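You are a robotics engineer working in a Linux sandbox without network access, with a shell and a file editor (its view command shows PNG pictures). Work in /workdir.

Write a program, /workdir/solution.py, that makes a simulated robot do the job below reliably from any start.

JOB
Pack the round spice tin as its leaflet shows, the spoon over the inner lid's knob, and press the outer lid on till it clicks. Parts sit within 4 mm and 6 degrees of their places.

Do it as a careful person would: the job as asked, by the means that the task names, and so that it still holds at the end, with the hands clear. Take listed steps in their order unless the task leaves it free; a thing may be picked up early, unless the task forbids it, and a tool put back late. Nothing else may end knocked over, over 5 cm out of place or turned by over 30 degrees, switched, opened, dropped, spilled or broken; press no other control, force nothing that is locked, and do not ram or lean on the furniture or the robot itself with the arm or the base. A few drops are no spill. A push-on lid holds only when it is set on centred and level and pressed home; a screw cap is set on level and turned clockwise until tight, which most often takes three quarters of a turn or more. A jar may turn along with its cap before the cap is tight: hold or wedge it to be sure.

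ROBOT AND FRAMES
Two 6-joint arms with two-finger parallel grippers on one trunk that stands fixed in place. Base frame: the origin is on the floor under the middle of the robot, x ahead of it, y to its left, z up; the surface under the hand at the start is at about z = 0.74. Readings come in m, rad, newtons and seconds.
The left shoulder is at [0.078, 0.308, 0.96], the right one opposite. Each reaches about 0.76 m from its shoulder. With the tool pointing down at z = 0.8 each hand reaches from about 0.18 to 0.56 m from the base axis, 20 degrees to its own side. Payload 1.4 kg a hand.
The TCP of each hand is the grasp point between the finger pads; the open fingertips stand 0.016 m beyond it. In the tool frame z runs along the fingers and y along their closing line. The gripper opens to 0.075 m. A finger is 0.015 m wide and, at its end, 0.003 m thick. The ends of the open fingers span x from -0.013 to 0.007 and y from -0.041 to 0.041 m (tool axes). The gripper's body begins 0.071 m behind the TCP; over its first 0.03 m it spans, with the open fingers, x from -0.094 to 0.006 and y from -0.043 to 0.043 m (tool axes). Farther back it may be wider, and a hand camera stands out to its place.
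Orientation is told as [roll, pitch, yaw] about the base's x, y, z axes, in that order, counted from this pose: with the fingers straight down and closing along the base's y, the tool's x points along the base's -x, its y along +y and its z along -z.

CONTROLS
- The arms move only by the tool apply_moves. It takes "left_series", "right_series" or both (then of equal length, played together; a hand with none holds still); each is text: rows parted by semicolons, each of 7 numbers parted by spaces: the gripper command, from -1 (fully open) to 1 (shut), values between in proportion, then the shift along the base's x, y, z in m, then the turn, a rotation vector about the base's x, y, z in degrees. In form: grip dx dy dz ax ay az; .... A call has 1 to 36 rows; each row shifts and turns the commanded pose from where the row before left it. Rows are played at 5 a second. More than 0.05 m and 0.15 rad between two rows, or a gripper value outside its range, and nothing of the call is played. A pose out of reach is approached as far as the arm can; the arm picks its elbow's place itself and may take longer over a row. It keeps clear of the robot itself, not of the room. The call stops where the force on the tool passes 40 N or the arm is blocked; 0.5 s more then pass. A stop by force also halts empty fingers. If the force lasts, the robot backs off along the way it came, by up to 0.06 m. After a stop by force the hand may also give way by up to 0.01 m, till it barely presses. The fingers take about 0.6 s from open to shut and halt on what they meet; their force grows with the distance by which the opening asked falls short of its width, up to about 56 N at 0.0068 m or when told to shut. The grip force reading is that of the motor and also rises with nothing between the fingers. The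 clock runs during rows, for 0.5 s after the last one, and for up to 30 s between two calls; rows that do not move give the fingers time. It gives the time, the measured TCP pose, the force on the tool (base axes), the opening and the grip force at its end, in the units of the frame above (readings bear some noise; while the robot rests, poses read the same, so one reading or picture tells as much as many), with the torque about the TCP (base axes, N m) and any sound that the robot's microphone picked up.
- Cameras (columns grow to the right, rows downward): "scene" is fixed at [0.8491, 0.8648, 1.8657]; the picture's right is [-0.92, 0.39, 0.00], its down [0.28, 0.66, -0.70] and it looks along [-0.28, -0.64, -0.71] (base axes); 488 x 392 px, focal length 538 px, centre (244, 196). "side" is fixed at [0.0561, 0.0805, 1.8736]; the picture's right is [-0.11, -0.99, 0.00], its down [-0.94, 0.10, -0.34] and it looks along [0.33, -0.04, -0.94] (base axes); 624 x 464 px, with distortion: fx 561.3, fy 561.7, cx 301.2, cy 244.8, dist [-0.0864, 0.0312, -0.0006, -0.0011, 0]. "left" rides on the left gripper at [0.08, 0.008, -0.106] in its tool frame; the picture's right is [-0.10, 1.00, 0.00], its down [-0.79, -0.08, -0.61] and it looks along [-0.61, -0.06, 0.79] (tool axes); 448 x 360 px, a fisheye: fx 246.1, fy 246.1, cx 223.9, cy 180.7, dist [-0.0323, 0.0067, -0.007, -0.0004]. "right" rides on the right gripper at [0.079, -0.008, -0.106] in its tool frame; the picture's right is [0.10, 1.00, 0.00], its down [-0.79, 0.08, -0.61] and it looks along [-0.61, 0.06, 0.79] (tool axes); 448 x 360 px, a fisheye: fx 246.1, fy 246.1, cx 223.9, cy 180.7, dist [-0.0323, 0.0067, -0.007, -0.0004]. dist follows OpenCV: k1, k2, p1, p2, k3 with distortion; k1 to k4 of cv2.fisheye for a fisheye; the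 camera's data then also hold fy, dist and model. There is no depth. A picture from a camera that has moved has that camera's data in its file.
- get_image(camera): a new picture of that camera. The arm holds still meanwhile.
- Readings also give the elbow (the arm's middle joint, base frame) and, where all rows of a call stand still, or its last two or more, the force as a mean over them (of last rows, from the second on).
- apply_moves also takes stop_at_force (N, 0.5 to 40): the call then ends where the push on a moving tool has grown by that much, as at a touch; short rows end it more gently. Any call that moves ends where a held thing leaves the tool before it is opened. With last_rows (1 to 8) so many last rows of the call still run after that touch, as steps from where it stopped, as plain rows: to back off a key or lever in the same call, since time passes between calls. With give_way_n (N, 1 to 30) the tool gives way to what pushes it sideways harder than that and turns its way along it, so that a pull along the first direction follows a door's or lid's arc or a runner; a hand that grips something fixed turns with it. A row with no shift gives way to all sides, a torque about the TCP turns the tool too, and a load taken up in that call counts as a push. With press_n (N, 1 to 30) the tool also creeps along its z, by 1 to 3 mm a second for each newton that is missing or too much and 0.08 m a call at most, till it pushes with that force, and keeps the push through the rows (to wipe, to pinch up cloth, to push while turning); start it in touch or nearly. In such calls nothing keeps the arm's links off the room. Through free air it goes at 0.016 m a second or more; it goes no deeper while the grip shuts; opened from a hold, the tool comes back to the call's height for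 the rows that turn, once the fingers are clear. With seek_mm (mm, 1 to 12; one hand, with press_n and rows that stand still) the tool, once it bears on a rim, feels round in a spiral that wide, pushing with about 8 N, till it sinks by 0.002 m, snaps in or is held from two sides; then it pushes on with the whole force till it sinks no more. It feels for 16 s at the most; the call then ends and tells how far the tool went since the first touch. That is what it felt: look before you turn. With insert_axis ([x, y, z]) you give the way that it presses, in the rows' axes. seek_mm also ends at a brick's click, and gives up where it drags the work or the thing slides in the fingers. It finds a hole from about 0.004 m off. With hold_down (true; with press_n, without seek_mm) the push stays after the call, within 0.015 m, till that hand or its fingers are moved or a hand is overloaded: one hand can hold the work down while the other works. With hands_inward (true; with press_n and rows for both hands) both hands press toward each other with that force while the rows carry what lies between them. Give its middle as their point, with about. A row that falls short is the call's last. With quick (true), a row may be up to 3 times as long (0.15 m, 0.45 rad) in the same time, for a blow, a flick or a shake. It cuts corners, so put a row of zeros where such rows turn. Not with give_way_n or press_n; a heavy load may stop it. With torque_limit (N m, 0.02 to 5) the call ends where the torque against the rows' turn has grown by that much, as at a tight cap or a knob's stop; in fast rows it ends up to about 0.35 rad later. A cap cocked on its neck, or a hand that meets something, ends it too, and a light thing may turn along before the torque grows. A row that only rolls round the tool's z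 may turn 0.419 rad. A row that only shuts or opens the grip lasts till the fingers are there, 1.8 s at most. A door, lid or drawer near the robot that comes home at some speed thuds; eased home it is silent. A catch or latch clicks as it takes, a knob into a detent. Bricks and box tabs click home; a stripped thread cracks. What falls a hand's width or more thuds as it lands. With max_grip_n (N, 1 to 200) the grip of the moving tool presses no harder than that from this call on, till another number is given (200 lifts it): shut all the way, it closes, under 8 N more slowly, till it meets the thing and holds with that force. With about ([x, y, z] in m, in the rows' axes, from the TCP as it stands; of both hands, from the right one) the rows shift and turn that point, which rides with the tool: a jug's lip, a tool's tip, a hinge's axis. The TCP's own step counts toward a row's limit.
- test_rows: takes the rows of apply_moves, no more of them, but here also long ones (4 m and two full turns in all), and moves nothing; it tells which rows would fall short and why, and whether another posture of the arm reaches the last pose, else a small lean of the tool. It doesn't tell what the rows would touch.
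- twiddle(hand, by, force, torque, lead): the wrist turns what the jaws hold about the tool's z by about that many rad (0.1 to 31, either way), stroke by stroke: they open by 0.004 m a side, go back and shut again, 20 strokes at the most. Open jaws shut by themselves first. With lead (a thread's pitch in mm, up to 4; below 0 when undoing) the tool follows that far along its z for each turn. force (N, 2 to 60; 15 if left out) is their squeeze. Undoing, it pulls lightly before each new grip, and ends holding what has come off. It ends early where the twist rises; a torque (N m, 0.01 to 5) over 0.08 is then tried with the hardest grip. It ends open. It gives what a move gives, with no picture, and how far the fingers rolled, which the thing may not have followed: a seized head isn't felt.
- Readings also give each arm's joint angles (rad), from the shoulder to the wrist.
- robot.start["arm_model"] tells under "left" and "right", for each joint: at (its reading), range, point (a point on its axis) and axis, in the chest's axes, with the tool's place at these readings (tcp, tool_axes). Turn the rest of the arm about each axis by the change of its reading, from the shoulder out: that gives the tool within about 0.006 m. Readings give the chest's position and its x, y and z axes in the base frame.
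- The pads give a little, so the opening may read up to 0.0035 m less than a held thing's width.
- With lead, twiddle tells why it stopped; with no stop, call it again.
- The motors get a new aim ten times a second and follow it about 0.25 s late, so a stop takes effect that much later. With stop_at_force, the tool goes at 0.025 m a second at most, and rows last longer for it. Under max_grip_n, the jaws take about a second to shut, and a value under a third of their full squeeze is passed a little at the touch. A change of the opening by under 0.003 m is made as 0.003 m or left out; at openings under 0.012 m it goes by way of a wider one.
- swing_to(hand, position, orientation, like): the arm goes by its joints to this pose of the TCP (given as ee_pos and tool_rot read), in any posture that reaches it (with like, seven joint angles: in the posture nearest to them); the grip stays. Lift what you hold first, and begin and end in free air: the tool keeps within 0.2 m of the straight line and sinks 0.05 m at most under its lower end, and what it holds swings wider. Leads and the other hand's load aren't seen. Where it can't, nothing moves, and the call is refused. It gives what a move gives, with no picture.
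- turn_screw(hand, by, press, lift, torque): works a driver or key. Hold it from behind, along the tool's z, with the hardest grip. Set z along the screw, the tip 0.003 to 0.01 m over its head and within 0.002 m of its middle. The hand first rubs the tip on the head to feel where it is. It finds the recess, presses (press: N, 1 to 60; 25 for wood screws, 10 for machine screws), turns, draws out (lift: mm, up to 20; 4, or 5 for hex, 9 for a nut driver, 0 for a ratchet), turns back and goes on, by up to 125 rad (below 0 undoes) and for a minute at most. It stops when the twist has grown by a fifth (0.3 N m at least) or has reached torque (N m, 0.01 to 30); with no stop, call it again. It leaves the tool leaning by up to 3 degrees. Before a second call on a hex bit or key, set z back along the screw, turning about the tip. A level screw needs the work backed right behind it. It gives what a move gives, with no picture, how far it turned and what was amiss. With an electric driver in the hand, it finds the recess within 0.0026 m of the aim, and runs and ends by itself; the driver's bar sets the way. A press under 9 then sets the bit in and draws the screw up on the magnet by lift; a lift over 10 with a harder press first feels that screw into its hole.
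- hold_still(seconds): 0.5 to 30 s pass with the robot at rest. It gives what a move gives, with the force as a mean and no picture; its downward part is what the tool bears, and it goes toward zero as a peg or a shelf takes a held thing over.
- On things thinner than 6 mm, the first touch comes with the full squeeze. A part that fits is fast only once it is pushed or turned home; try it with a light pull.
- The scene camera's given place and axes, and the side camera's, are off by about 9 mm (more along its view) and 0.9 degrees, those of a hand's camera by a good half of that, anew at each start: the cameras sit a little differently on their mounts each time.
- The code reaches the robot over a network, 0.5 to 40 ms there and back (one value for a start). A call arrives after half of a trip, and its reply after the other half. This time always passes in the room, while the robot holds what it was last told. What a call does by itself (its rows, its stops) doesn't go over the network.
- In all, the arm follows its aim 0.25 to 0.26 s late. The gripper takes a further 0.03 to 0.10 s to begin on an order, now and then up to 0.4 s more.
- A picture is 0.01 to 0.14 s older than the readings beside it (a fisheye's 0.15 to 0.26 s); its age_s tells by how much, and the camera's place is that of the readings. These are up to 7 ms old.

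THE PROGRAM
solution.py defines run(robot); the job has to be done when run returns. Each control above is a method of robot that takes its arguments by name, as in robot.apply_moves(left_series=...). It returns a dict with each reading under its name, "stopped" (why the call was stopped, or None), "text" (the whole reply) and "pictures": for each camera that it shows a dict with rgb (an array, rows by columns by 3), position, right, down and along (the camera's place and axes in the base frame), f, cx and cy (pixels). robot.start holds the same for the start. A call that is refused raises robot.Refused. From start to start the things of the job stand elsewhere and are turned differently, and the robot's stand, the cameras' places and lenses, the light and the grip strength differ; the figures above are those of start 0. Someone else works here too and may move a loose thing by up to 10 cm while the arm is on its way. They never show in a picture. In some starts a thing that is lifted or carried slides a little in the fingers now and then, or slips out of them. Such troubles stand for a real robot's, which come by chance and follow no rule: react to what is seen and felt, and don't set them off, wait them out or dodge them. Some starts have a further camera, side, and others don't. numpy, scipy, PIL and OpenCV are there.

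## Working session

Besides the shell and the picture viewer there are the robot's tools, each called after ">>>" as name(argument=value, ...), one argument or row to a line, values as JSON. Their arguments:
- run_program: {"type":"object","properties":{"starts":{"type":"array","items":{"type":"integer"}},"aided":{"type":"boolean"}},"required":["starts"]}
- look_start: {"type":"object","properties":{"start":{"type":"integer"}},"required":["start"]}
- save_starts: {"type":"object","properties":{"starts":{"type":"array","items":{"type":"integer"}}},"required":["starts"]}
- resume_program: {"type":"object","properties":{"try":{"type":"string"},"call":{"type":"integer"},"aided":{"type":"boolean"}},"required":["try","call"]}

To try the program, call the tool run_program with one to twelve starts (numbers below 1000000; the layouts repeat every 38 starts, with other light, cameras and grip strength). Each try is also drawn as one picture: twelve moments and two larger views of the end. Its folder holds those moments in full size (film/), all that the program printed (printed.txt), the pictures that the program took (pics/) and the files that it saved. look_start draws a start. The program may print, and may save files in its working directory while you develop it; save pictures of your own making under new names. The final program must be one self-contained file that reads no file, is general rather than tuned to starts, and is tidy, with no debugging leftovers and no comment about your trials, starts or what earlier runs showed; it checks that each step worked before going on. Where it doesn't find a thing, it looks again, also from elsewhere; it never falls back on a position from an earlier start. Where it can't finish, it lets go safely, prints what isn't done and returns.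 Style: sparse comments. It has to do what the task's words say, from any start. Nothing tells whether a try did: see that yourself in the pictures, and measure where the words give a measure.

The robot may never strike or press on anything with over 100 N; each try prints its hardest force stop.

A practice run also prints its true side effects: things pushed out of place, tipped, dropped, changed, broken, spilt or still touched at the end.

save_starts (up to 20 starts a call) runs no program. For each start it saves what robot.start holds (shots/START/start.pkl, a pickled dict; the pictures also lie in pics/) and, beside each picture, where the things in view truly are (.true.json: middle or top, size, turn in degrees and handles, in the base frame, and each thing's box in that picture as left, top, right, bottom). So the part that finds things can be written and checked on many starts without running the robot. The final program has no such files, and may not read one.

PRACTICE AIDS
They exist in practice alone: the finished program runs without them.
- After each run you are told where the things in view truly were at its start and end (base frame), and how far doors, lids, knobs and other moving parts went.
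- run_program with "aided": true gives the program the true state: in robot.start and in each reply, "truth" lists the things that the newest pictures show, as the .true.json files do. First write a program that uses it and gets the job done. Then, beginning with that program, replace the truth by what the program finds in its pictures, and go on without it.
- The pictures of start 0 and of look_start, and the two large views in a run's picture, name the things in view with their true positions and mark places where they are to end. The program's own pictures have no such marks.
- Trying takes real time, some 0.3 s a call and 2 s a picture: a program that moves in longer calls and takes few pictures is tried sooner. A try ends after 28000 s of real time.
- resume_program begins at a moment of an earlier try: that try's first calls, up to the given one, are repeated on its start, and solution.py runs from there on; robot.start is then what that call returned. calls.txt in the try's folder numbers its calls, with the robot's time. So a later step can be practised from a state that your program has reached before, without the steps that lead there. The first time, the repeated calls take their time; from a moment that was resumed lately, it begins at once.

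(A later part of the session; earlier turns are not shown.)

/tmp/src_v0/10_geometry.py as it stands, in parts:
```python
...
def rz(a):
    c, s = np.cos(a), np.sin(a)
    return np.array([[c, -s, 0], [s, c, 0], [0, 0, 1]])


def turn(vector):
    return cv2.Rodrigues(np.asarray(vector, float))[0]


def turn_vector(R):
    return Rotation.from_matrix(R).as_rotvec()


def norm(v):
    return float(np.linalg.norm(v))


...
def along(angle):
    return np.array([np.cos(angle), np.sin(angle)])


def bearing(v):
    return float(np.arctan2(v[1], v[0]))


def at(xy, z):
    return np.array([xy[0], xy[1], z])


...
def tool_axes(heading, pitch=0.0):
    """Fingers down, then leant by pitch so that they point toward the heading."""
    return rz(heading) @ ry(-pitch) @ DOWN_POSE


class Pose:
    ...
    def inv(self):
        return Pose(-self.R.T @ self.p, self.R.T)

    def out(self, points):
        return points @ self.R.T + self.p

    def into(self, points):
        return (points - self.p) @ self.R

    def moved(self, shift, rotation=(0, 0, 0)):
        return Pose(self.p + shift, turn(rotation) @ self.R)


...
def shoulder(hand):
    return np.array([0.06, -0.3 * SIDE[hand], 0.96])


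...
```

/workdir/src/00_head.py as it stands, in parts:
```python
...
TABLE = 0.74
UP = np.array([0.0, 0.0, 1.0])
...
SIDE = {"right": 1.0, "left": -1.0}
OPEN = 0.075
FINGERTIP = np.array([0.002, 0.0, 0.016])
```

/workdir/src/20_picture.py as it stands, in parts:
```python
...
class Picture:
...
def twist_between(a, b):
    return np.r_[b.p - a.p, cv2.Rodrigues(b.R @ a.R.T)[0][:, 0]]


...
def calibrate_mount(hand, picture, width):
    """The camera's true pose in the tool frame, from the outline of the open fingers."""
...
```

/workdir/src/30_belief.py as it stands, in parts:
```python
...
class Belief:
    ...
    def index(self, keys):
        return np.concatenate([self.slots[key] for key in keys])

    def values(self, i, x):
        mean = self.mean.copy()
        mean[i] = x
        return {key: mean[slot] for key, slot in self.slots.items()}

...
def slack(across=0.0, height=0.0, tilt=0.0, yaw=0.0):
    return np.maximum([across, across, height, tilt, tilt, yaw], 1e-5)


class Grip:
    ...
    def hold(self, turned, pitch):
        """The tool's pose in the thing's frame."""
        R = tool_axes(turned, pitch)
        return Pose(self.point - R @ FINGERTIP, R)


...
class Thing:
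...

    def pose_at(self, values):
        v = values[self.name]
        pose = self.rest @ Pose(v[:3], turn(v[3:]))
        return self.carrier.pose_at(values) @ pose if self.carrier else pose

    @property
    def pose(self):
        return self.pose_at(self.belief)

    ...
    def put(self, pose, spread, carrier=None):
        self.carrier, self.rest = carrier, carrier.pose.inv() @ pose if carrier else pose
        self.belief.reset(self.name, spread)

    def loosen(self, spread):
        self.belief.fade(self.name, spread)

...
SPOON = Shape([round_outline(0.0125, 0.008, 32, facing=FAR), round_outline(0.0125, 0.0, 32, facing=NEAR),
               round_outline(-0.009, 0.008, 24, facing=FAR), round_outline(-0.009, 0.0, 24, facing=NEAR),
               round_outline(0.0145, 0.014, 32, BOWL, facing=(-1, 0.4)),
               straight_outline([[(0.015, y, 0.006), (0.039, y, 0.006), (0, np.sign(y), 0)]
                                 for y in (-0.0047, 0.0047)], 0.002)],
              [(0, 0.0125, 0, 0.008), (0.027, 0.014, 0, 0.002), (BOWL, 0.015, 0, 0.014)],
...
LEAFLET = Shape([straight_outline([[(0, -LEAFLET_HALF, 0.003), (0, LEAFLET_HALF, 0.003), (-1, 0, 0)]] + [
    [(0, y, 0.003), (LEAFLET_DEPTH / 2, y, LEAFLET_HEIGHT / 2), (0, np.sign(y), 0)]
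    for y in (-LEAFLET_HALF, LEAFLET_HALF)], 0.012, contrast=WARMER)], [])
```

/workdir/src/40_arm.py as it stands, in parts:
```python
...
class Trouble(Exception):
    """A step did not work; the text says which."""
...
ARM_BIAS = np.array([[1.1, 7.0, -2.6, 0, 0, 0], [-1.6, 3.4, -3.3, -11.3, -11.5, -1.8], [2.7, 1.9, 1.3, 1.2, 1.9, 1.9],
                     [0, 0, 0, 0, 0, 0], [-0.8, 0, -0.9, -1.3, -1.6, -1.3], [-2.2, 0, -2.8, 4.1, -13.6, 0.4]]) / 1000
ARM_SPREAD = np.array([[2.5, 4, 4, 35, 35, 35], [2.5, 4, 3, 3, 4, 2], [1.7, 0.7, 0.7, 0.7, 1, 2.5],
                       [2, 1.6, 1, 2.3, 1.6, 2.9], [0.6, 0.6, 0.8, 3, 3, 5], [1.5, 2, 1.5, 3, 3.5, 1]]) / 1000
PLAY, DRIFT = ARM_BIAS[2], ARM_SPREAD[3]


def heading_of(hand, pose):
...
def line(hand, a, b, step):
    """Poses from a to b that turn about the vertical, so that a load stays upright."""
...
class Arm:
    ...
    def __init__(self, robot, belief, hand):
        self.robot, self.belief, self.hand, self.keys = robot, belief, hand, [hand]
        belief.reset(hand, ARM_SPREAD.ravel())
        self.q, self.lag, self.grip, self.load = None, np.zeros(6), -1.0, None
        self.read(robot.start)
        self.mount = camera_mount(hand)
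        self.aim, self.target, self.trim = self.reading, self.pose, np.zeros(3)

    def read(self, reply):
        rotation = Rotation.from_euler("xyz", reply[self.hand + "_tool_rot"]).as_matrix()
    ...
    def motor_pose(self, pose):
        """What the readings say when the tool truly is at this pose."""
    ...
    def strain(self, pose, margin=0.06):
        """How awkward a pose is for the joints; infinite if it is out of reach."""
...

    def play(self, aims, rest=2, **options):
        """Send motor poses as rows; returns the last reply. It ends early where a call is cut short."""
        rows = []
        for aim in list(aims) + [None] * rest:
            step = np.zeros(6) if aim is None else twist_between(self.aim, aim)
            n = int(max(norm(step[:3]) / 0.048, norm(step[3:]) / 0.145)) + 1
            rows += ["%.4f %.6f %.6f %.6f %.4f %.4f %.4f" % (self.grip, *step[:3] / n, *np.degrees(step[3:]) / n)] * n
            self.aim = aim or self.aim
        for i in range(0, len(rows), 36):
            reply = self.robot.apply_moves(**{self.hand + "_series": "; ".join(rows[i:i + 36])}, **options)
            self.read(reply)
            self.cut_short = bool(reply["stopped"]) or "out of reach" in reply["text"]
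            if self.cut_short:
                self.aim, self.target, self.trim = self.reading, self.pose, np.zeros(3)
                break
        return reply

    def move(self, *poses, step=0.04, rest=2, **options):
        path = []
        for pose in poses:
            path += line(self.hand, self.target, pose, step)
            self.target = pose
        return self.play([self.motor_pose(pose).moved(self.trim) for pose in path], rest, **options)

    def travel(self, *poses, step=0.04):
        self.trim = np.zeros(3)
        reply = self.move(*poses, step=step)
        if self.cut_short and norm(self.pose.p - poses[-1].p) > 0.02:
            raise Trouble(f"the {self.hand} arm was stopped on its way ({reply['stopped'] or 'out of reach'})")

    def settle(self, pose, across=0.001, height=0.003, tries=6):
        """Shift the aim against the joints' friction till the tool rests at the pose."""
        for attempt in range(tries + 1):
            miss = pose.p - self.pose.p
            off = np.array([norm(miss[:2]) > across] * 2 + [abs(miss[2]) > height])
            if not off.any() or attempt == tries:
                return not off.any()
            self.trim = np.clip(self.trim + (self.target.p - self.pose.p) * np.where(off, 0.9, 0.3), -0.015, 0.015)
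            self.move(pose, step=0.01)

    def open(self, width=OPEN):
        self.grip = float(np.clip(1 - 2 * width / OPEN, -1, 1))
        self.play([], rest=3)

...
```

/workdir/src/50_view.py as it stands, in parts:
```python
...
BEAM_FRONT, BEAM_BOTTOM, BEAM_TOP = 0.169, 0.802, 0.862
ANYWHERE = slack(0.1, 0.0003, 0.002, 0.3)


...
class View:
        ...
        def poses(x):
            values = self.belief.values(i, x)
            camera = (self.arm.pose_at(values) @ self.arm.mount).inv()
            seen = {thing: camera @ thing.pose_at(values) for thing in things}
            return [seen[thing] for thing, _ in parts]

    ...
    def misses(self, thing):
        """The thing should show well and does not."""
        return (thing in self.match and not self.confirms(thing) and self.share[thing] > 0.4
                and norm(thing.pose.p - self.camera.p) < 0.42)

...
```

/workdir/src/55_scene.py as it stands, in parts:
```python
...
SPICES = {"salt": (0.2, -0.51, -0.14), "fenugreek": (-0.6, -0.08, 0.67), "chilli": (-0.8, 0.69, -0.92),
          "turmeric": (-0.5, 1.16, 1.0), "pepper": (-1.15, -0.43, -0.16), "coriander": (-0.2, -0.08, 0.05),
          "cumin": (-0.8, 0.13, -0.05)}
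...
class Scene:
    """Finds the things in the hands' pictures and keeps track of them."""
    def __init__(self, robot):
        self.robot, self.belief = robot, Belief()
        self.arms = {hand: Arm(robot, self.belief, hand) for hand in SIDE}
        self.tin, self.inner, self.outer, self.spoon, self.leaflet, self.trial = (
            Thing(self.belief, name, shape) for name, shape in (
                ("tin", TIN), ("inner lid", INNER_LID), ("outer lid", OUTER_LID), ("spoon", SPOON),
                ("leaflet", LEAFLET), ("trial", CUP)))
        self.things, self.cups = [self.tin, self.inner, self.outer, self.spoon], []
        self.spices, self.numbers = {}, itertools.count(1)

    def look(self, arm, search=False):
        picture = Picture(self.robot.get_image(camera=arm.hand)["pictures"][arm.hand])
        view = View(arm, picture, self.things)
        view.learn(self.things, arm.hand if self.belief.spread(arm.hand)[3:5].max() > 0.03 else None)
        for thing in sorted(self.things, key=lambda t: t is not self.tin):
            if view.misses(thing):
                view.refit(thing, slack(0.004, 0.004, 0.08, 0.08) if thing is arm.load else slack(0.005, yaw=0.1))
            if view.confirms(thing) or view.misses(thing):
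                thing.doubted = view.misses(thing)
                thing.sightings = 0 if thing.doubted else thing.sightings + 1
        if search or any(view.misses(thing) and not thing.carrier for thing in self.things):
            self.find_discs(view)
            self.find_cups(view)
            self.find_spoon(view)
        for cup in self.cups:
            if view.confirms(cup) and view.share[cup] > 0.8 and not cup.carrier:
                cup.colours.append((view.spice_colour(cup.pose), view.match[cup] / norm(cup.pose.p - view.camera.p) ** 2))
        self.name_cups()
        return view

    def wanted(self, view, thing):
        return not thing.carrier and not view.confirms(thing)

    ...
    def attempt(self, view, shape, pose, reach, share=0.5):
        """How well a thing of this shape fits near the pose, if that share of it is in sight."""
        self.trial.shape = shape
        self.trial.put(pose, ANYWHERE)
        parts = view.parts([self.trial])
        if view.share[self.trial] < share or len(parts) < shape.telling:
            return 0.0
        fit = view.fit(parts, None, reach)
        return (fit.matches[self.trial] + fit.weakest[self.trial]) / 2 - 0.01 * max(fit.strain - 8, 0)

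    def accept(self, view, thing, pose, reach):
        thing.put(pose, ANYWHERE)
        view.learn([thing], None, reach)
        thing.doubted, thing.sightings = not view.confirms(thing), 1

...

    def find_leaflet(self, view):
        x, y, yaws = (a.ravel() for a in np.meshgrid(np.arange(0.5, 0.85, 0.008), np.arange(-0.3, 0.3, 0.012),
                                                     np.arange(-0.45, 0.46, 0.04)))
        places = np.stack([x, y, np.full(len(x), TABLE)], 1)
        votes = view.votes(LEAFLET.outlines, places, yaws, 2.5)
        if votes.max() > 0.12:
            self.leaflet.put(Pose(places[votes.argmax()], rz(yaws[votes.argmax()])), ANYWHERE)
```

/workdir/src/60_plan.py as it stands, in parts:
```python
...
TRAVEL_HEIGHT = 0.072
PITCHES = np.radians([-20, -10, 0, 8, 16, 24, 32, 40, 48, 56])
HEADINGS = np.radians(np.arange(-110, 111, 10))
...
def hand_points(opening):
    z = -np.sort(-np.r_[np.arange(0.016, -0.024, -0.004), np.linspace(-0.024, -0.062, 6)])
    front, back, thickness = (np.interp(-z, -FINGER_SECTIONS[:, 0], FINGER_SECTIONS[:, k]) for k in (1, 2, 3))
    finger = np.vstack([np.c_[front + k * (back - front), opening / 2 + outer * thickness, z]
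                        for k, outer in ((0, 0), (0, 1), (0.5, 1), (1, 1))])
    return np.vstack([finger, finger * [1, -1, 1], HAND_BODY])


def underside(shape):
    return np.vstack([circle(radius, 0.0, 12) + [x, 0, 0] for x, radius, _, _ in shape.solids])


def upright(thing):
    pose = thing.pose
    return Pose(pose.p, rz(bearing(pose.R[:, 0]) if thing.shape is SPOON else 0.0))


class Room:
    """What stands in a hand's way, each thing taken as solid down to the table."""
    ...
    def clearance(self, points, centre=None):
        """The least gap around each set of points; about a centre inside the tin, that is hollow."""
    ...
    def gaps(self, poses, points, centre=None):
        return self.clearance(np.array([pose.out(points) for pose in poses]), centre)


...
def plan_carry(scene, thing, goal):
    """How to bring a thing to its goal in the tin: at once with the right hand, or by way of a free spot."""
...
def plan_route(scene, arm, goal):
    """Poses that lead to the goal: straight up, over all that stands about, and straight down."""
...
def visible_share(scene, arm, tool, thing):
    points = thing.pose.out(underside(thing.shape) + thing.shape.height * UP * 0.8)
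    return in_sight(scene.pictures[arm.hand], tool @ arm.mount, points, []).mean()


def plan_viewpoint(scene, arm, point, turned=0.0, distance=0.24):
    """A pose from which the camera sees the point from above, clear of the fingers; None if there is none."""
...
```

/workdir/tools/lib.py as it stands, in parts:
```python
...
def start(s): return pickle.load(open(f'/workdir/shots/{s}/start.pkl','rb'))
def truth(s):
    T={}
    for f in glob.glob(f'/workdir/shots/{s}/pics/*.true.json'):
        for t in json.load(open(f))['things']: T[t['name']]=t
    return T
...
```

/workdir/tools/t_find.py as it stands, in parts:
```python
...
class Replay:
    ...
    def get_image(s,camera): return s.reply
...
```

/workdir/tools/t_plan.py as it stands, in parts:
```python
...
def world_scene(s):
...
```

```bash
cd /workdir/tools && (python3 t_plan.py -15 > /tmp/p1.txt 2>&1 &) ; python3 t_plan.py -40 $(seq 0 2 37) > /tmp/p2.txt 2>&1; python3 t_plan.py 0 $(seq 0 2 37) > /tmp/p3.txt 2>&1; sleep 20; cat /tmp/p1.txt; for f in 1 2 3; do awk '$1%2==0{s+=$3}END{print s}' /tmp/p$f.txt; done
```

```text
0 5s 36 sal:16/1 fen:L24/7 16/3 chi:L16/6 8/2 tur:16/2 pep:L0/8 8/4 cor:L8/6 16/3 cum:24/10 inn:8/1 spo:16/6 out:24/3 
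1 5s 35 sal:24/2 fen:32/6 chi:L16/6 8/2 tur:0/2 pep:0/5 cor:16/3 cum:L8/9 8/6 inn:8/1 spo:R-20/11 0/4 out:24/3 
2 6s 31 sal:L0/4 16/1 fen:16/3 chi:L8/6 8/2 tur:0/3 pep:8/5 cor:L16/6 16/3 cum:L8/10 16/7 inn:8/2 spo:R-20/11 8/4 out:8/0 
3 7s 68 sal:24/2 fen:L16/11 32/8 chi:L8/7 16/3 tur:16/2 pep:32/11 cor:32/6 cum:L8/20 32/17 inn:24/3 spo:L0/17 32/12 out:24/3 
4 5s 37 sal:16/1 fen:32/7 chi:0/3 tur:24/4 pep:24/6 cor:L16/6 16/3 cum:L8/9 8/6 inn:8/1 spo:R-20/18 0/5 out:16/1 
5 5s 31 sal:16/1 fen:24/4 chi:L8/6 8/3 tur:0/3 pep:8/5 cor:16/3 cum:L8/9 8/6 inn:8/1 spo:R0/11 0/4 out:24/2 
6 5s 41 sal:24/2 fen:32/6 chi:L16/6 8/2 tur:0/3 pep:8/4 cor:32/6 cum:16/7 inn:8/1 spo:8/9 out:R40/6 8/0 
7 6s 39 sal:L8/4 8/0 fen:L24/7 16/3 chi:L24/7 8/2 tur:0/2 pep:24/6 cor:L24/7 16/4 cum:L8/13 24/10 inn:8/1 spo:16/8 out:24/2 
8 7s 34 sal:24/2 fen:L40/10 0/3 chi:L16/6 8/2 tur:16/2 pep:L40/11 8/4 cor:L32/8 16/3 cum:L8/10 16/7 inn:8/1 spo:L8/8 8/5 out:32/4 
9 5s 37 sal:24/3 fen:L8/6 16/3 chi:L32/8 8/2 tur:0/2 pep:L24/8 8/4 cor:L40/10 16/3 cum:16/8 inn:8/1 spo:8/7 out:24/2 
10 6s 34 sal:24/2 fen:32/6 chi:L8/5 8/2 tur:0/3 pep:L24/8 8/4 cor:L8/6 16/3 cum:16/7 inn:8/1 spo:L-10/10 8/5 out:R40/6 8/0 
11 6s 35 sal:L8/3 8/0 fen:24/4 chi:L16/6 8/2 tur:16/3 pep:8/5 cor:L24/7 16/3 cum:L8/10 8/7 inn:8/1 spo:16/9 out:8/0 
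12 7s 58 sal:L16/5 24/2 fen:L32/11 32/6 chi:L8/7 16/3 tur:16/3 pep:L8/11 -10/7 cor:32/5 cum:32/15 inn:24/3 spo:R-10/16 32/11 out:24/2 
13 8s 30 sal:L8/3 8/0 fen:L16/7 0/3 chi:L16/6 8/2 tur:L8/6 0/2 pep:L8/8 8/5 cor:L56/12 16/3 cum:L40/12 8/6 inn:8/1 spo:L0/8 0/4 out:16/2 
14 6s 31 sal:8/0 fen:L24/7 16/3 chi:L24/7 8/2 tur:16/3 pep:24/6 cor:L24/7 16/3 cum:L8/10 16/7 inn:8/1 spo:L8/9 8/5 out:16/1 
15 6s 42 sal:16/0 fen:L8/7 24/4 chi:L48/11 8/2 tur:24/5 pep:L8/8 8/4 cor:L16/7 24/4 cum:24/10 inn:16/2 spo:16/8 out:24/2 
16 6s 30 sal:L0/4 8/0 fen:24/4 chi:L8/6 8/2 tur:16/2 pep:8/5 cor:L16/6 16/3 cum:L8/10 16/7 inn:8/1 spo:L0/11 8/5 out:R40/6 8/0 
17 7s 30 sal:L8/4 16/0 fen:L40/10 16/3 chi:L40/8 8/2 tur:16/2 pep:L8/7 8/4 cor:L16/7 24/4 cum:L8/13 24/10 inn:16/2 spo:FAIL no hand can get at itout:24/2 
18 6s 28 sal:L8/3 8/0 fen:16/3 chi:L8/5 8/2 tur:L16/5 0/2 pep:8/5 cor:L48/10 16/3 cum:L8/10 16/7 inn:8/1 spo:L8/9 8/5 out:R48/8 8/0 
19 5s 33 sal:24/2 fen:16/3 chi:8/2 tur:L16/6 16/2 pep:8/5 cor:32/6 cum:L8/9 8/6 inn:8/1 spo:R0/12 0/4 out:24/2 
20 5s 33 sal:L8/4 8/0 fen:16/3 chi:L16/6 8/2 tur:0/3 pep:0/5 cor:32/6 cum:8/6 inn:8/1 spo:R8/11 0/5 out:8/0 
21 7s 40 sal:L48/9 16/1 fen:L24/8 24/4 chi:L8/5 8/2 tur:0/2 pep:L8/7 8/4 cor:24/4 cum:L32/15 24/10 inn:16/1 spo:16/10 out:R48/8 16/1 
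22 7s 39 sal:32/4 fen:32/6 chi:16/3 tur:16/2 pep:L8/7 8/4 cor:L24/7 16/3 cum:L8/11 16/8 inn:8/1 spo:L16/11 8/6 out:16/1 
23 6s 42 sal:L8/4 16/1 fen:L24/10 24/5 chi:L24/6 8/2 tur:0/2 pep:L8/8 8/5 cor:32/6 cum:24/11 inn:16/2 spo:R0/13 24/8 out:16/1 
24 6s 30 sal:8/0 fen:L32/8 16/3 chi:L8/5 0/2 tur:L32/7 8/3 pep:16/5 cor:L0/6 16/3 cum:L8/9 0/6 inn:8/1 spo:16/6 out:8/0 
25 8s 39 sal:L8/4 16/1 fen:L24/8 16/3 chi:L8/5 8/2 tur:0/3 pep:16/5 cor:L32/9 24/4 cum:L8/13 24/10 inn:16/2 spo:L8/11 16/6 out:24/4 
26 6s 31 sal:16/0 fen:L40/9 16/3 chi:24/5 tur:L8/6 16/2 pep:L24/8 8/4 cor:L56/12 16/3 cum:L8/10 16/7 inn:8/1 spo:8/5 out:16/1 
27 5s 35 sal:8/0 fen:24/4 chi:L8/6 0/2 tur:16/3 pep:(blind)L0/9 16/5 cor:32/5 cum:L8/9 0/6 inn:8/2 spo:-10/7 out:16/1 
28 5s 34 sal:0/1 fen:16/3 chi:L8/6 8/2 tur:(blind)0/3 pep:8/5 cor:32/6 cum:16/7 inn:8/1 spo:R8/11 0/4 out:16/1 
29 7s 46 sal:L24/5 16/1 fen:L32/10 24/5 chi:L8/6 8/2 tur:L8/6 16/3 pep:8/6 cor:L8/8 24/5 cum:24/12 inn:16/2 spo:L8/13 24/9 out:16/2 
30 6s 59 sal:L24/6 16/1 fen:24/6 chi:24/4 tur:16/3 pep:32/9 cor:L40/11 32/5 cum:L8/18 32/15 inn:16/3 spo:R0/14 24/9 out:32/4 
31 6s 42 sal:32/4 fen:16/3 chi:L16/5 8/2 tur:16/4 pep:L8/7 8/4 cor:L8/7 16/4 cum:24/10 inn:8/1 spo:16/9 out:R40/6 16/1 
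32 4s 32 sal:8/0 fen:16/3 chi:L16/6 8/2 tur:0/2 pep:16/5 cor:24/5 cum:L16/10 8/7 inn:8/1 spo:0/4 out:24/2 
33 6s 35 sal:24/2 fen:L16/7 16/3 chi:(blind)L0/7 16/3 tur:(blind)0/3 pep:0/5 cor:24/4 cum:L8/9 0/6 inn:0/3 spo:L8/9 0/5 out:8/0 
34 5s 35 sal:24/2 fen:24/4 chi:L16/6 8/3 tur:0/2 pep:8/4 cor:16/5 cum:L8/10 16/7 inn:8/1 spo:L-20/13 8/4 out:24/2 
35 6s 66 sal:L24/7 24/3 fen:32/7 chi:16/3 tur:L8/6 16/2 pep:32/10 cor:L8/8 32/5 cum:L48/23 32/16 inn:24/3 spo:32/14 out:24/2 
36 6s 34 sal:L8/4 8/1 fen:24/4 chi:L24/7 8/3 tur:0/3 pep:L16/8 8/5 cor:24/4 cum:8/6 inn:8/1 spo:R0/11 0/5 out:24/2 
37 5s 37 sal:32/4 fen:24/5 chi:L24/6 8/2 tur:16/3 pep:8/5 cor:L56/12 16/3 cum:L56/16 16/7 inn:8/1 spo:8/5 out:24/2 
687
668
665
```

```bash
cd /workdir/tools && (for d in -60 -45; do python3 t_plan.py $d 3 12 30 35; done > /tmp/p1.txt 2>&1 &) ; for d in -30 0; do python3 t_plan.py $d 3 12 30 35; done; sleep 3; cat /tmp/p1.txt; python3 -c "
from t_plan import *
S=world_scene(17); t=S.spoon; print(S.leaflet.pose.p,bearing(S.leaflet.pose.R[:,0]),t.pose.p,S.tin.xy)
room=Room(S,t)
for a in S.arms.values():
  for g in SPOON.grips:
    for p in PITCHES:
      for tu in g.turns:
        tool=upright(t)@g.hold(tu,p); c=a.strain(tool)
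        if c<np.inf: print(a.hand,g.point,round(np.degrees(p)),round(np.degrees(tu)),'%.1f %.1f'%(c,a.strain(tool.moved(.072*UP))),room.gaps([tool],hand_points(g.opening)))
"
```

```text
3 6s 63 sal:24/2 fen:L16/12 32/9 chi:L8/6 16/2 tur:16/3 pep:32/9 cor:32/6 cum:L8/18 32/15 inn:24/3 spo:L0/16 32/11 out:24/3 
12 6s 57 sal:L16/5 24/2 fen:L32/12 32/7 chi:L8/6 16/3 tur:16/3 pep:32/9 cor:32/5 cum:32/13 inn:24/3 spo:R-10/14 24/9 out:24/2 
30 6s 55 sal:L24/6 16/1 fen:24/7 chi:16/4 tur:8/3 pep:32/7 cor:L40/11 32/5 cum:L8/16 32/13 inn:16/3 spo:R0/13 24/8 out:32/4 
35 5s 64 sal:L24/7 24/3 fen:32/8 chi:16/2 tur:L8/6 16/3 pep:32/8 cor:40/8 cum:L48/21 32/14 inn:24/3 spo:32/13 out:24/2 
3 6s 70 sal:24/2 fen:L16/10 32/7 chi:L8/9 24/5 tur:16/3 pep:24/8 cor:32/7 cum:L8/18 32/15 inn:24/3 spo:L0/23 40/17 out:24/3 
12 6s 55 sal:L16/5 24/2 fen:L32/10 32/5 chi:L8/7 16/3 tur:8/2 pep:L8/9 16/6 cor:32/6 cum:32/13 inn:24/3 spo:R-10/17 32/12 out:24/2 
30 6s 54 sal:L24/6 16/1 fen:32/5 chi:16/4 tur:8/2 pep:L8/7 16/4 cor:L40/12 32/6 cum:L8/16 32/13 inn:16/3 spo:R0/17 32/12 out:32/4 
35 5s 69 sal:L24/7 24/3 fen:32/6 chi:16/4 tur:L8/5 8/2 pep:24/7 cor:40/8 cum:L48/20 32/13 inn:24/3 spo:40/20 out:24/2 
3 6s 64 sal:24/2 fen:L16/8 24/5 chi:L8/6 16/3 tur:24/8 pep:32/7 cor:40/9 cum:L8/17 32/14 inn:24/3 spo:L0/16 32/10 out:24/3 
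12 5s 53 sal:L16/5 24/2 fen:L32/7 16/3 chi:L8/6 8/2 tur:16/6 pep:32/8 cor:32/6 cum:24/14 inn:24/3 spo:R-10/13 24/8 out:24/2 
30 6s 50 sal:L24/6 16/1 fen:16/2 chi:24/4 tur:16/4 pep:32/6 cor:L40/11 32/5 cum:L8/16 24/13 inn:16/3 spo:R0/12 24/7 out:32/4 
35 5s 63 sal:L24/7 24/3 fen:16/4 chi:8/2 tur:L8/10 24/7 pep:32/6 cor:40/9 cum:L48/21 32/14 inn:24/3 spo:32/13 out:24/2 
3 6s 66 sal:24/2 fen:L16/14 32/11 chi:L8/6 16/3 tur:16/4 pep:32/8 cor:40/8 cum:L8/18 40/15 inn:24/3 spo:L0/16 32/10 out:24/3 
12 5s 56 sal:L16/5 24/2 fen:L32/11 24/7 chi:L8/6 16/3 tur:16/4 pep:32/9 cor:32/6 cum:32/14 inn:24/3 spo:R-10/13 24/8 out:24/2 
30 6s 53 sal:L24/6 16/1 fen:16/5 chi:16/4 tur:8/3 pep:32/7 cor:L40/11 32/6 cum:L8/17 24/14 inn:16/3 spo:R0/13 24/7 out:32/4 
35 5s 64 sal:L24/7 24/3 fen:-10/8 chi:16/2 tur:L8/7 16/4 pep:32/7 cor:40/8 cum:L48/21 40/15 inn:24/3 spo:32/13 out:24/2 Traceback (most recent call last):
  File "<string>", line 3, in <module>
    S=world_scene(17); t=S.spoon; print(S.leaflet.pose.p,bearing(S.leaflet.pose.R[:,0]),t.pose.p,S.tin.xy)
                                        ^^^^^^^^^^^^^^
  File "/workdir/src/30_belief.py", line 100, in pose
    return self.pose_at(self.belief)
           ~~~~~~~~~~~~^^^^^^^^^^^^^
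  File "/workdir/src/30_belief.py", line 94, in pose_at
    v = values[self.name]
        ~~~~~~^^^^^^^^^^^
  File "/workdir/src/30_belief.py", line 11, in __getitem__
    return self.mean[self.slots[key]]
                     ~~~~~~~~~~^^^^^
KeyError: 'leaflet'
```

```bash
cd /workdir/tools && python3 -c "
from t_plan import *
print([s for s in range(38) if 'spice tin leaflet' not in truth(s)], list(truth(0)))
S=world_scene(17); t=S.spoon; print(t.pose.p,S.tin.xy)
room=Room(S,t)
for a in S.arms.values():
  for g in SPOON.grips:
    for p in PITCHES:
      for tu in g.turns:
        tool=upright(t)@g.hold(tu,p); c=a.strain(tool)
        if c<np.inf: print(a.hand,g.point,round(np.degrees(p)),round(np.degrees(tu)),'%.1f %.1f'%(c,a.strain(tool.moved(.072*UP))),room.gaps([tool],hand_points(g.opening)))
L=pickle.load(open('/workdir/runs/010_start17/log.pkl','rb'))
print([t for n,k,r in L for t in r.get('truth',[]) if 'leaf' in t['name']][:1])
"
```

```text
[0, 1, 2, 3, 4, 5, 6, 7, 8, 9, 10, 11, 12, 13, 14, 15, 16, 17, 18, 19, 20, 21, 22, 23, 25, 26, 27, 28, 29, 30, 31, 32, 34, 35, 36, 37] ['round spice tin', 'salt cup', 'turmeric cup', 'chilli cup', 'fenugreek cup', 'cumin cup', 'coriander cup', 'pepper cup', 'flat inner lid', 'brass spice spoon', 'deep outer lid', 'upright skewer', 'three-armed handle', 'skewer peg board']
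[ 0.65 -0.15  0.74] [ 0.49 -0.07]
right [0.06 0.   0.01] 32 -50 3.9 inf [0.]
right [0.06 0.   0.01] 40 -50 0.5 0.5 [-0.]
right [0.06 0.   0.01] 48 -25 4.1 inf [-0.02]
right [0.06 0.   0.01] 48 -50 0.6 0.6 [-0.01]
right [0.06 0.   0.01] 48 -130 2.0 2.7 [-0.05]
right [0.06 0.   0.01] 56 -25 2.5 2.8 [-0.02]
right [0.06 0.   0.01] 56 -50 0.8 0.8 [-0.01]
right [0.06 0.   0.01] 56 -130 2.1 2.1 [-0.06]
right [0. 0. 0.] 32 -50 3.0 inf [0.02]
right [0. 0. 0.] 40 -50 0.6 0.7 [-0.]
right [0. 0. 0.] 40 -130 1.5 2.7 [-0.03]
right [0. 0. 0.] 48 -50 0.9 0.9 [-0.02]
right [0. 0. 0.] 48 -130 1.4 1.4 [-0.05]
right [0. 0. 0.] 56 -25 3.9 4.7 [-0.04]
right [0. 0. 0.] 56 -50 1.1 1.1 [-0.03]
right [0. 0. 0.] 56 -130 1.7 1.7 [-0.06]
left [0.06 0.   0.01] 56 -155 3.9 inf [-0.01]
left [0.06 0.   0.01] 56 -130 0.7 0.7 [-0.06]
[{'name': 'spice tin leaflet', 'centre': [0.859, -0.009, 0.873], 'size': [0.42, 0.193, 0.265], 'yaw': -99.0, 'tilt': 0, 'foot_top_z': [0.74, 1.005]}]
```

View /workdir/shots/17/pics/000_side.png

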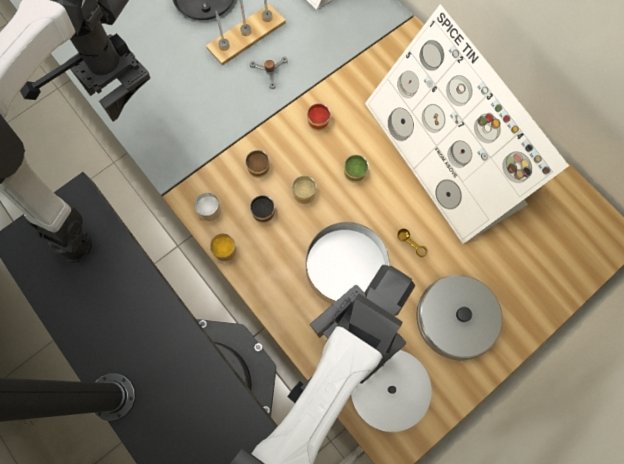

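```bash
cd /workdir && cat > tools/ed.py <<'EOF'
def sub(f,a,b):
    f='/workdir/src/'+f if '/' not in f else f
    s=open(f).read(); assert s.count(a)==1,(f,s.count(a),a[:80]); open(f,'w').write(s.replace(a,b))
def between(f,a,b,new):
    f='/workdir/src/'+f if '/' not in f else f
    s=open(f).read(); assert s.count(a)==1,(f,s.count(a),a); i=s.index(a); j=s.index(b,i+1) if b else len(s); open(f,'w').write(s[:i]+new+s[j:])
EOF
cd tools && python3 - <<'EOF'
from ed import *
sub('60_plan.py','np.radians([-20, -10, 0, 8, 16, 24, 32, 40, 48, 56])','np.radians([-20, -10, 0, 8, 15, 20, 25, 30, 35, 40, 45, 50, 56])')
sub('40_arm.py','self.aim, self.target, self.trim = self.reading, self.pose, np.zeros(3)\n\n    def read','self.aim, self.target, self.trim = self.reading, self.pose, np.zeros(6)\n\n    def read')
between('40_arm.py','    def play(self',None,'''    def play(self, aims, rest=2, **options):
        """Send motor poses as rows; returns the last reply. It ends early where a call is cut short."""
        rows = []
        for aim in list(aims) + [None] * rest:
            step = np.zeros(6) if aim is None else twist_between(self.aim, aim)
            n = int(max(norm(step[:3]) / 0.048, norm(step[3:]) / 0.145)) + 1
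            rows += ["%.4f %.6f %.6f %.6f %.4f %.4f %.4f" % (self.grip, *step[:3] / n, *np.degrees(step[3:]) / n)] * n
            self.aim = aim or self.aim
        for i in range(0, len(rows), 36):
            reply = self.robot.apply_moves(**{self.hand + "_series": "; ".join(rows[i:i + 36])}, **options)
            self.read(reply)
            self.cut_short = bool(reply["stopped"]) or "out of reach" in reply["text"]
            if self.cut_short:
                self.aim, self.target, self.trim = self.reading, self.pose, np.zeros(6)
                break
        if self.load:
            self.load.loosen(slack(0.0003, 0.0003, 0.004, 0.002))
        return reply

    def move(self, *poses, step=0.04, rest=2, **options):
        path = []
        for pose in poses:
            path += line(self.hand, self.target, pose, step)
            self.target = pose
        return self.play([self.motor_pose(pose).moved(self.trim[:3], self.trim[3:]) for pose in path], rest, **options)

    def travel(self, *poses):
        self.trim = np.zeros(6)
        reply = self.move(*poses, step=0.03 if self.load else 0.045)
        if self.cut_short and norm(self.pose.p - poses[-1].p) > 0.02:
            raise Trouble(f"the {self.hand} arm was stopped on its way ({reply['stopped'] or 'out of reach'})")

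    def miss(self, pose):
        """How far the foot of the load, or else the fingertips, are from their place at this pose of the tool."""
        here = self.pose
        point = here.into(self.load.pose.p) if self.load else FINGERTIP
        return pose.out(point) - here.out(point)

    def steer(self, pose, gain=(0.7, 0.7, 0.7)):
        """Go to a pose near by, with the aim shifted against the friction that the last move showed."""
        here, shift = self.pose, self.miss(self.target)
        rotation = turn_vector(self.target.R @ here.R.T)
        rotation *= 0.8 * (norm(rotation) > 0.012)
        lever = (self.load.pose.p if self.load else here.out(FINGERTIP)) - here.p
        self.trim += np.r_[shift * gain - np.cross(rotation, lever), rotation]
        self.trim = np.clip(self.trim, -MOST_TRIM, MOST_TRIM)
        self.move(pose, step=0.012)

    def settle(self, pose, across, height, tries=5):
        for attempt in range(tries + 1):
            miss = self.miss(pose)
            off = np.array([norm(miss[:2]) > across] * 2 + [abs(miss[2]) > height])
            if not off.any() or attempt == tries:
                return not off.any()
            self.steer(pose, np.where(off, 0.8, 0.2))

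    def open(self, width=OPEN):
        self.grip = float(np.clip(1 - 2 * width / OPEN, -1, 1))
        self.play([], rest=4)

    def shut(self, force):
        self.grip = 1.0
        self.play([], rest=8, max_grip_n=force)
''')
sub('40_arm.py','PLAY, DRIFT = ARM_BIAS[2], ARM_SPREAD[3]\n','PLAY, DRIFT = ARM_BIAS[2], ARM_SPREAD[3]\nMOST_TRIM = np.array([0.015, 0.015, 0.02, 0.06, 0.06, 0.06])\n')
sub('55_scene.py','''        self.spices, self.numbers = {}, itertools.count(1)

    def look(self, arm, search=False):
        picture = Picture(self.robot.get_image(camera=arm.hand)["pictures"][arm.hand])
''','''        self.spices, self.numbers, self.leaflet_votes = {}, itertools.count(1), 0.0
        self.pictures = {hand: Picture(robot.start["pictures"][hand]) for hand in SIDE}

    def get(self, name):
        """The thing of this name, if it is known where it is."""
        thing = self.spices.get(name) or next((thing for thing in self.things if thing.name == name), None)
        return thing if thing and thing.known and (thing.carrier or not thing.doubted) else None

    def picture(self, arm):
        self.pictures[arm.hand] = Picture(self.robot.get_image(camera=arm.hand)["pictures"][arm.hand])
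        return self.pictures[arm.hand]

    def look(self, arm, search=False):
        picture = self.picture(arm)
''')
between('55_scene.py','    def find_leaflet',None,'''    def find_leaflet(self, view):
        x, y, yaws = (a.ravel() for a in np.meshgrid(np.arange(0.5, 0.85, 0.008), np.arange(-0.3, 0.3, 0.012),
                                                     np.arange(-0.45, 0.46, 0.04)))
        places = np.stack([x, y, np.full(len(x), TABLE)], 1)
        votes = self.leaflet_votes = self.leaflet_votes + view.votes(LEAFLET.outlines, places, yaws, 2.5)
        if votes.max() > 0.12:
            self.leaflet.put(Pose(places[votes.argmax()], rz(yaws[votes.argmax()])), slack())
''')
sub('50_view.py','ANYWHERE = slack(0.1, 0.0003, 0.002, 0.3)\n','')
sub('55_scene.py','''        self.trial.put(pose, ANYWHERE)''','''        self.trial.put(pose, self.anywhere(self.trial))''')
sub('55_scene.py','''        thing.put(pose, ANYWHERE)''','''        thing.put(pose, self.anywhere(thing))''')
sub('55_scene.py','''    def wanted(self, view, thing):''','''    def shows_yaw(self, thing):
        return thing.shape is SPOON or any(t.carrier is thing and norm(t.rest.p[:2]) > 0.02 for t in self.things)

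    def anywhere(self, thing):
        return slack(0.1, 0.0003, 0.002, 0.3 * self.shows_yaw(thing))

    def wanted(self, view, thing):''')
sub('55_scene.py','slack(0.004, 0.004, 0.08, 0.08) if thing is arm.load else slack(0.005, yaw=0.1))','''slack(0.004, 0.004, 0.08, 0.08) if thing is arm.load
                           else slack(0.005, yaw=0.1 * self.shows_yaw(thing)))''')
EOF
cat > ../src/70_job.py <<'EOF'

# ---------------------------------------------------------------- handling

PARK = {"right": Pose([0.28, -0.40, 0.98], tool_axes(-0.4)), "left": Pose([0.28, 0.43, 0.98], tool_axes(0.5))}
# Position, heading and pitch of the poses from which the hands look over the table.
VANTAGES = {"right": [(0.40, -0.25, 0.98, 0, 0), (0.29, -0.26, 0.99, 0, 0), (0.55, -0.35, 0.95, 0, 18),
                      (0.48, -0.14, 0.96, 25, 10), (0.31, -0.06, 0.99, 10, 0)],
            "left": [(0.30, 0.14, 0.99, -10, 0), (0.42, 0.16, 0.97, 0, 5), (0.55, 0.20, 0.95, 0, 22),
                     (0.46, 0.05, 0.95, -30, 15), (0.31, 0.03, 0.97, -70, 5)]}
NAMES = ["tin", *SPICES, "inner lid", "spoon", "outer lid"]


class Handling:
    """Looking for, taking and setting down the things, each step checked by eye and by feel."""

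    def __init__(self, robot):
        self.scene = Scene(robot)
        self.tin, self.right = self.scene.tin, self.scene.arms["right"]
        self.random = np.random.default_rng(1)

    def park(self, arm):
        if norm(arm.target.p - PARK[arm.hand].p) > 0.02:
            arm.travel(*plan_route(self.scene, arm, PARK[arm.hand]))

    def go(self, arm, pose):
        for other in self.scene.arms.values():
            if other is not arm:
                self.park(other)
        arm.travel(*plan_route(self.scene, arm, pose))

    def calibrate(self, arm):
        for attempt in range(4):
            mount, match = calibrate_mount(arm.hand, self.scene.pictures[arm.hand], arm.width)
            if match > 0.6:
                arm.mount = mount
                return
            x, y, z, heading, pitch = VANTAGES[arm.hand][attempt]
            self.go(arm, Pose([x, y, z], tool_axes(*np.radians([heading, pitch]))))
            self.scene.picture(arm)
        raise Trouble(f"the {arm.hand} camera does not show its fingers")

    def found(self, names):
        return all(thing and (thing.carrier or thing.sightings > 1) for thing in map(self.scene.get, names))

    def survey(self, names, thorough=False):
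        """Look over the whole table, from other poses each time round, till these things are found."""
        for scatter in (0.0 if thorough else 0.5, 1.0, 1.0):
            for hand, vantages in VANTAGES.items():
                arm = self.scene.arms[hand]
                for vantage in vantages:
                    if self.found(names) and not thorough:
                        return
                    x, y, z, heading, pitch = vantage + scatter * self.random.uniform(-1, 1, 5) * [0.04, 0.05, 0.02, 25, 4]
                    pose = Pose([x, y, z], tool_axes(*np.radians([heading, pitch])))
                    if arm.strain(pose) < np.inf and Room(self.scene).gaps([pose], hand_points(OPEN))[0] > 0.02:
                        self.go(arm, pose)
                        view = self.scene.look(arm, search=True)
                        if thorough:
                            self.scene.find_leaflet(view)
            thorough = False
        if not self.found(names):
            raise Trouble("not found: " + ", ".join(name for name in names if not self.found([name])))

    def inspect(self, arm, point, turned=0.0, search=False):
        pose = plan_viewpoint(self.scene, arm, point, turned)
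        if pose:
            self.go(arm, pose)
            return self.scene.look(arm, search)

    def locate(self, name, arm=None, near=None):
        """The thing of this name; if it is not where it was, look around there and then everywhere."""
        for turned in (0.0, 0.9, -0.9) if near is not None else ():
            if not self.found([name]):
                self.inspect(arm, at(near, TABLE + 0.03), turned, search=True)
        self.survey([name])
        return self.scene.get(name)

    def take(self, name, carry):
        arm, grip, thing = carry.arm, carry.grip, self.scene.get(name)
        planned, packed = upright(thing), thing.carrier is self.tin

        def grasp(height):
            return (upright(thing) @ grip.hold(carry.turned, carry.pitch)).moved(height * UP)

        def check():
            moved = twist_between(planned, upright(thing))
            if self.scene.get(name) is not thing or norm(moved[:2]) > 0.012 or abs(moved[5]) > 0.2:
                raise Trouble("it is no longer where it was")

        arm.open(grip.width + 0.007 if packed and thing in self.scene.cups else grip.opening)
        above = thing.shape.height - grip.point[2] + 0.008
        if visible_share(self.scene, arm, grasp(0.055), thing) < 0.5:
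            self.inspect(arm, thing.pose.p + thing.shape.height * UP)
            check()
        self.go(arm, grasp(0.055))
        self.scene.look(arm)
        check()
        arm.steer(grasp(above))
        self.scene.look(arm)
        check()
        arm.settle(grasp(above), 0.0015 if packed else 0.003, 0.005, 3)
        arm.steer(grasp(0.0))
        if arm.miss(grasp(0.0))[2] < -0.007 or not arm.settle(grasp(0.0), 0.003, 0.002, 4) and norm(arm.miss(grasp(0.0))) > 0.005:
            raise Trouble("the fingers did not get around it")
        arm.shut(grip.force)
        if abs(arm.width - grip.width) > 0.0035:
            raise Trouble(f"the fingers closed to {arm.width * 1000:.0f} mm instead of on it")
        pose = thing.pose if thing.shape is SPOON else Pose(thing.pose.p, rz(carry.turned))
        shift = arm.pose.R[:, 1] * arm.pose.into(pose.out(grip.point))[1]
        thing.put(pose.moved(-shift), [0.0015, 0.0005, 0.0015, 0.02, 0.03, 0.02], arm)
        arm.load, arm.held_width = thing, arm.width
        clear = max(0.0, BEAM_FRONT + 0.014 - thing.pose.out(underside(thing.shape))[:, 0].min())
        low = arm.target.moved([clear, 0, 0.01])
        arm.move(low, low.moved((TABLE + TRAVEL_HEIGHT - 0.01 - min(thing.pose.p[2], TABLE + 0.05)) * UP), step=0.015)
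        self.watch(arm)

    def watch(self, arm):
        """Make sure that the load is still in the fingers, and see how it sits there."""
        if abs(arm.width - arm.held_width) < 0.005:
            view = self.scene.look(arm)
            if not view.misses(arm.load) or abs(arm.width - arm.held_width) < 0.001:
                return view
        raise Trouble("it slipped from the fingers")

    @staticmethod
    def holding(arm, pose):
        """The tool's pose that brings the load to this pose."""
        return pose @ arm.load.pose.inv() @ arm.pose

    def align(self, arm, goal, height, across, tries=3):
        """Bring the load to this height over its goal till a new picture shows it there."""
        for attempt in range(tries):
            arm.settle(self.holding(arm, goal().moved(height * UP)), across, 0.004, 4)
            self.watch(arm)
            if norm((goal().p - arm.load.pose.p)[:2]) < 1.3 * across:
                return

    def lower(self, arm, goal, height):
        pose = self.holding(arm, goal().moved(height * UP))
        arm.steer(pose)
        return arm.miss(pose)[2] > -0.007

    def land(self, arm, goal, across):
        """Go down the last millimetres till the load stands."""
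        pose = self.holding(arm, goal())
        arm.steer(pose)
        for _ in range(4):
            miss = arm.miss(pose)
            if miss[2] > -0.0015 and norm(miss[:2]) < across:
                break
            arm.steer(pose, (0.8, 0.8, 0.8 * (-0.006 < miss[2] < -0.0015 or miss[2] > 0)))
        return miss[2] > -0.004

    def release(self, arm, z, carrier, play):
        thing, pose = arm.load, upright(arm.load)
        arm.open(arm.width + play)
        arm.load = None
        thing.put(Pose(at(pose.p, z), pose.R), slack(0.0015, 0.0004, 0.003, 0.03 * (thing.shape is SPOON)), carrier)
        arm.trim[2] = 0.0
        arm.move(arm.target.moved(0.055 * UP), step=0.012)
        return self.scene.look(arm)

    def set_down(self, arm, spot):
        self.go(arm, self.holding(arm, spot.moved(0.055 * UP)))
        self.watch(arm)
        if Room(self.scene).clearance(spot.out(underside(arm.load.shape))) < 0.008:
            raise Trouble("the spot to set it down is taken")
        if not (self.lower(arm, lambda: spot, 0.012) and self.land(arm, lambda: spot, 0.01)):
            raise Trouble("something is in the way of setting it down")
        self.release(arm, TABLE, None, 0.018)
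EOF
cat > ../src/80_pack.py <<'EOF'

# ---------------------------------------------------------------- the job

RING, FLOOR = 0.058, 0.004
SEATS = {**dict.fromkeys(SPICES, FLOOR), "inner lid": 0.046, "spoon": 0.049, "outer lid": 0.045}
# The leaflet's places around the salt, clockwise from above, and the way that the spoon's bowl points.
BEARINGS = {name: -k * np.pi / 3 for k, name in enumerate(SPICES) if k}
BEARINGS["spoon"] = BEARINGS["coriander"]


class Packing(Handling):
    def ring_turn(self, without=None):
        """The turn of the ring of cups in the tin's frame: as they stand, or at first as suits the arm."""
        ways_out = [cup.local.p[:2] @ rz(BEARINGS[name])[:2, :2] for name, cup in self.scene.spices.items()
                    if name in BEARINGS and name != without and cup.carrier is self.tin]
        if ways_out:
            return bearing(np.sum(ways_out, 0))
        return bearing(self.tin.pose.into(self.tin.pose.p * 2 - shoulder("right"))) - 0.7

    def seat(self, name):
        """Where a thing belongs, in the base frame."""
        angle = self.ring_turn(name) + BEARINGS.get(name, 0.0)
        xy = RING * along(angle) * (name in BEARINGS and name in SPICES)
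        if name == "spoon":
            xy = self.scene.inner.local.p[:2]
        pose = self.tin.pose @ Pose(at(xy, SEATS[name]), rz(angle))
        return Pose(pose.p, rz(bearing(pose.R[:, 0]) if name == "spoon" else 0.0))

    def fetch(self, name):
        """End with the thing in the right hand, held as its seat needs; returns its yaw at the seat."""
        for _ in range(3):
            self.locate("tin")
            carry = plan_carry(self.scene, self.locate(name), self.seat(name))
            self.take(name, carry)
            if carry.spot is None:
                return carry.yaw
            self.set_down(carry.arm, Pose(carry.spot, rz(carry.yaw)))
        raise Trouble("it cannot be taken the right way")

    def pack(self, name):
        arm, yaw = self.right, self.fetch(name)
        planned = self.seat(name)

        def goal():
            seat = self.seat(name)
            if self.tin.doubted or norm(seat.p - planned.p) > 0.02:
                raise Trouble("the tin is no longer where it was")
            return seat if name == "spoon" else Pose(seat.p, rz(yaw))

        if name in SPICES:
            self.insert(arm, goal, (0.060, 0.047, 0.025, 0.008), 0.001)
            self.release(arm, TABLE + FLOOR, self.tin, 0.006)
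        elif name == "inner lid":
            self.insert(arm, goal, (0.025, 0.015, 0.004), 0.001)
            self.release(arm, TABLE + SEATS[name], self.tin, 0.018)
        elif name == "spoon":
            self.insert(arm, goal, (0.032, 0.023, 0.008), 0.0008)
            self.release(arm, TABLE + SEATS[name], self.tin, 0.012)
        else:
            self.close(arm, goal)

    def insert(self, arm, goal, heights, across):
        """Lower the load by these heights over its goal; the second is just above what it has to pass."""
        self.go(arm, self.holding(arm, goal().moved(heights[0] * UP)))
        self.watch(arm)
        for _ in range(4):
            self.align(arm, goal, heights[0], 1.5 * across, 2)
            if self.lower(arm, goal, heights[1]):
                self.align(arm, goal, heights[1], across)
                if all(self.lower(arm, goal, height) and self.watch(arm) for height in heights[2:]):
                    if self.land(arm, goal, 0.0015):
                        return
            arm.trim[2] = 0.0
            arm.move(self.holding(arm, goal().moved((heights[0] + 0.01) * UP)), step=0.012)
            arm.move(self.holding(arm, goal().moved(heights[0] * UP)))
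            self.watch(arm)
        raise Trouble("it does not go in")
EOF
python3 - <<'EOF'
from ed import *
sub('30_belief.py','''    def pose_at(self, values):
        v = values[self.name]
        pose = self.rest @ Pose(v[:3], turn(v[3:]))
        return self.carrier.pose_at(values) @ pose if self.carrier else pose
''','''    def local_at(self, values):
        return self.rest @ Pose(values[self.name][:3], turn(values[self.name][3:]))

    def pose_at(self, values):
        return self.carrier.pose_at(values) @ self.local_at(values) if self.carrier else self.local_at(values)

    @property
    def local(self):
        return self.local_at(self.belief)
''')
sub('40_arm.py','self.q, self.lag, self.grip, self.load = None, np.zeros(6), -1.0, None','self.q, self.lag, self.grip, self.cut_short = None, np.zeros(6), -1.0, False\n        self.load = self.held_width = None')
EOF
python3 t_plan.py -40 17 2>&1 | tail -3; cat t_mount.py
```

```text
17 8s 36 sal:L8/4 14/0 fen:L40/8 8/2 chi:L40/8 14/2 tur:14/3 pep:29/7 cor:L14/7 25/4 cum:L8/12 20/9 inn:14/1 spo:R35/17 14/6 out:25/2 
from lib import *
ims=[];X=[]
for s in range(38):
    st=start(s)
    for h in SIDE:
        p=Picture(st['pictures'][h]); t=time.time(); m,ok=calibrate_mount(h,[p],0.075); n=camera_mount(h)
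        X.append(np.r_[(m.p-n.p)*[1,SIDE[h],1],turn_vector(m.R@n.R.T),ok])
        if ok<.85 or s<2:
            print(s,h,X[-1][:6]*1000,ok,time.time()-t)
            p.cover_gripper(m,.075); im=canvas(p,1,True)
            for sd in(-1,1): dots(im,p.pixels(m.into(finger_outline(sd,.075).points)),1)
            ims.append(Image.fromarray(im))
X=np.array(X); print(X.mean(0)*1000,X.std(0)*1000)
sheet(ims[:8],'/workdir/view/a.png',4,1)
```

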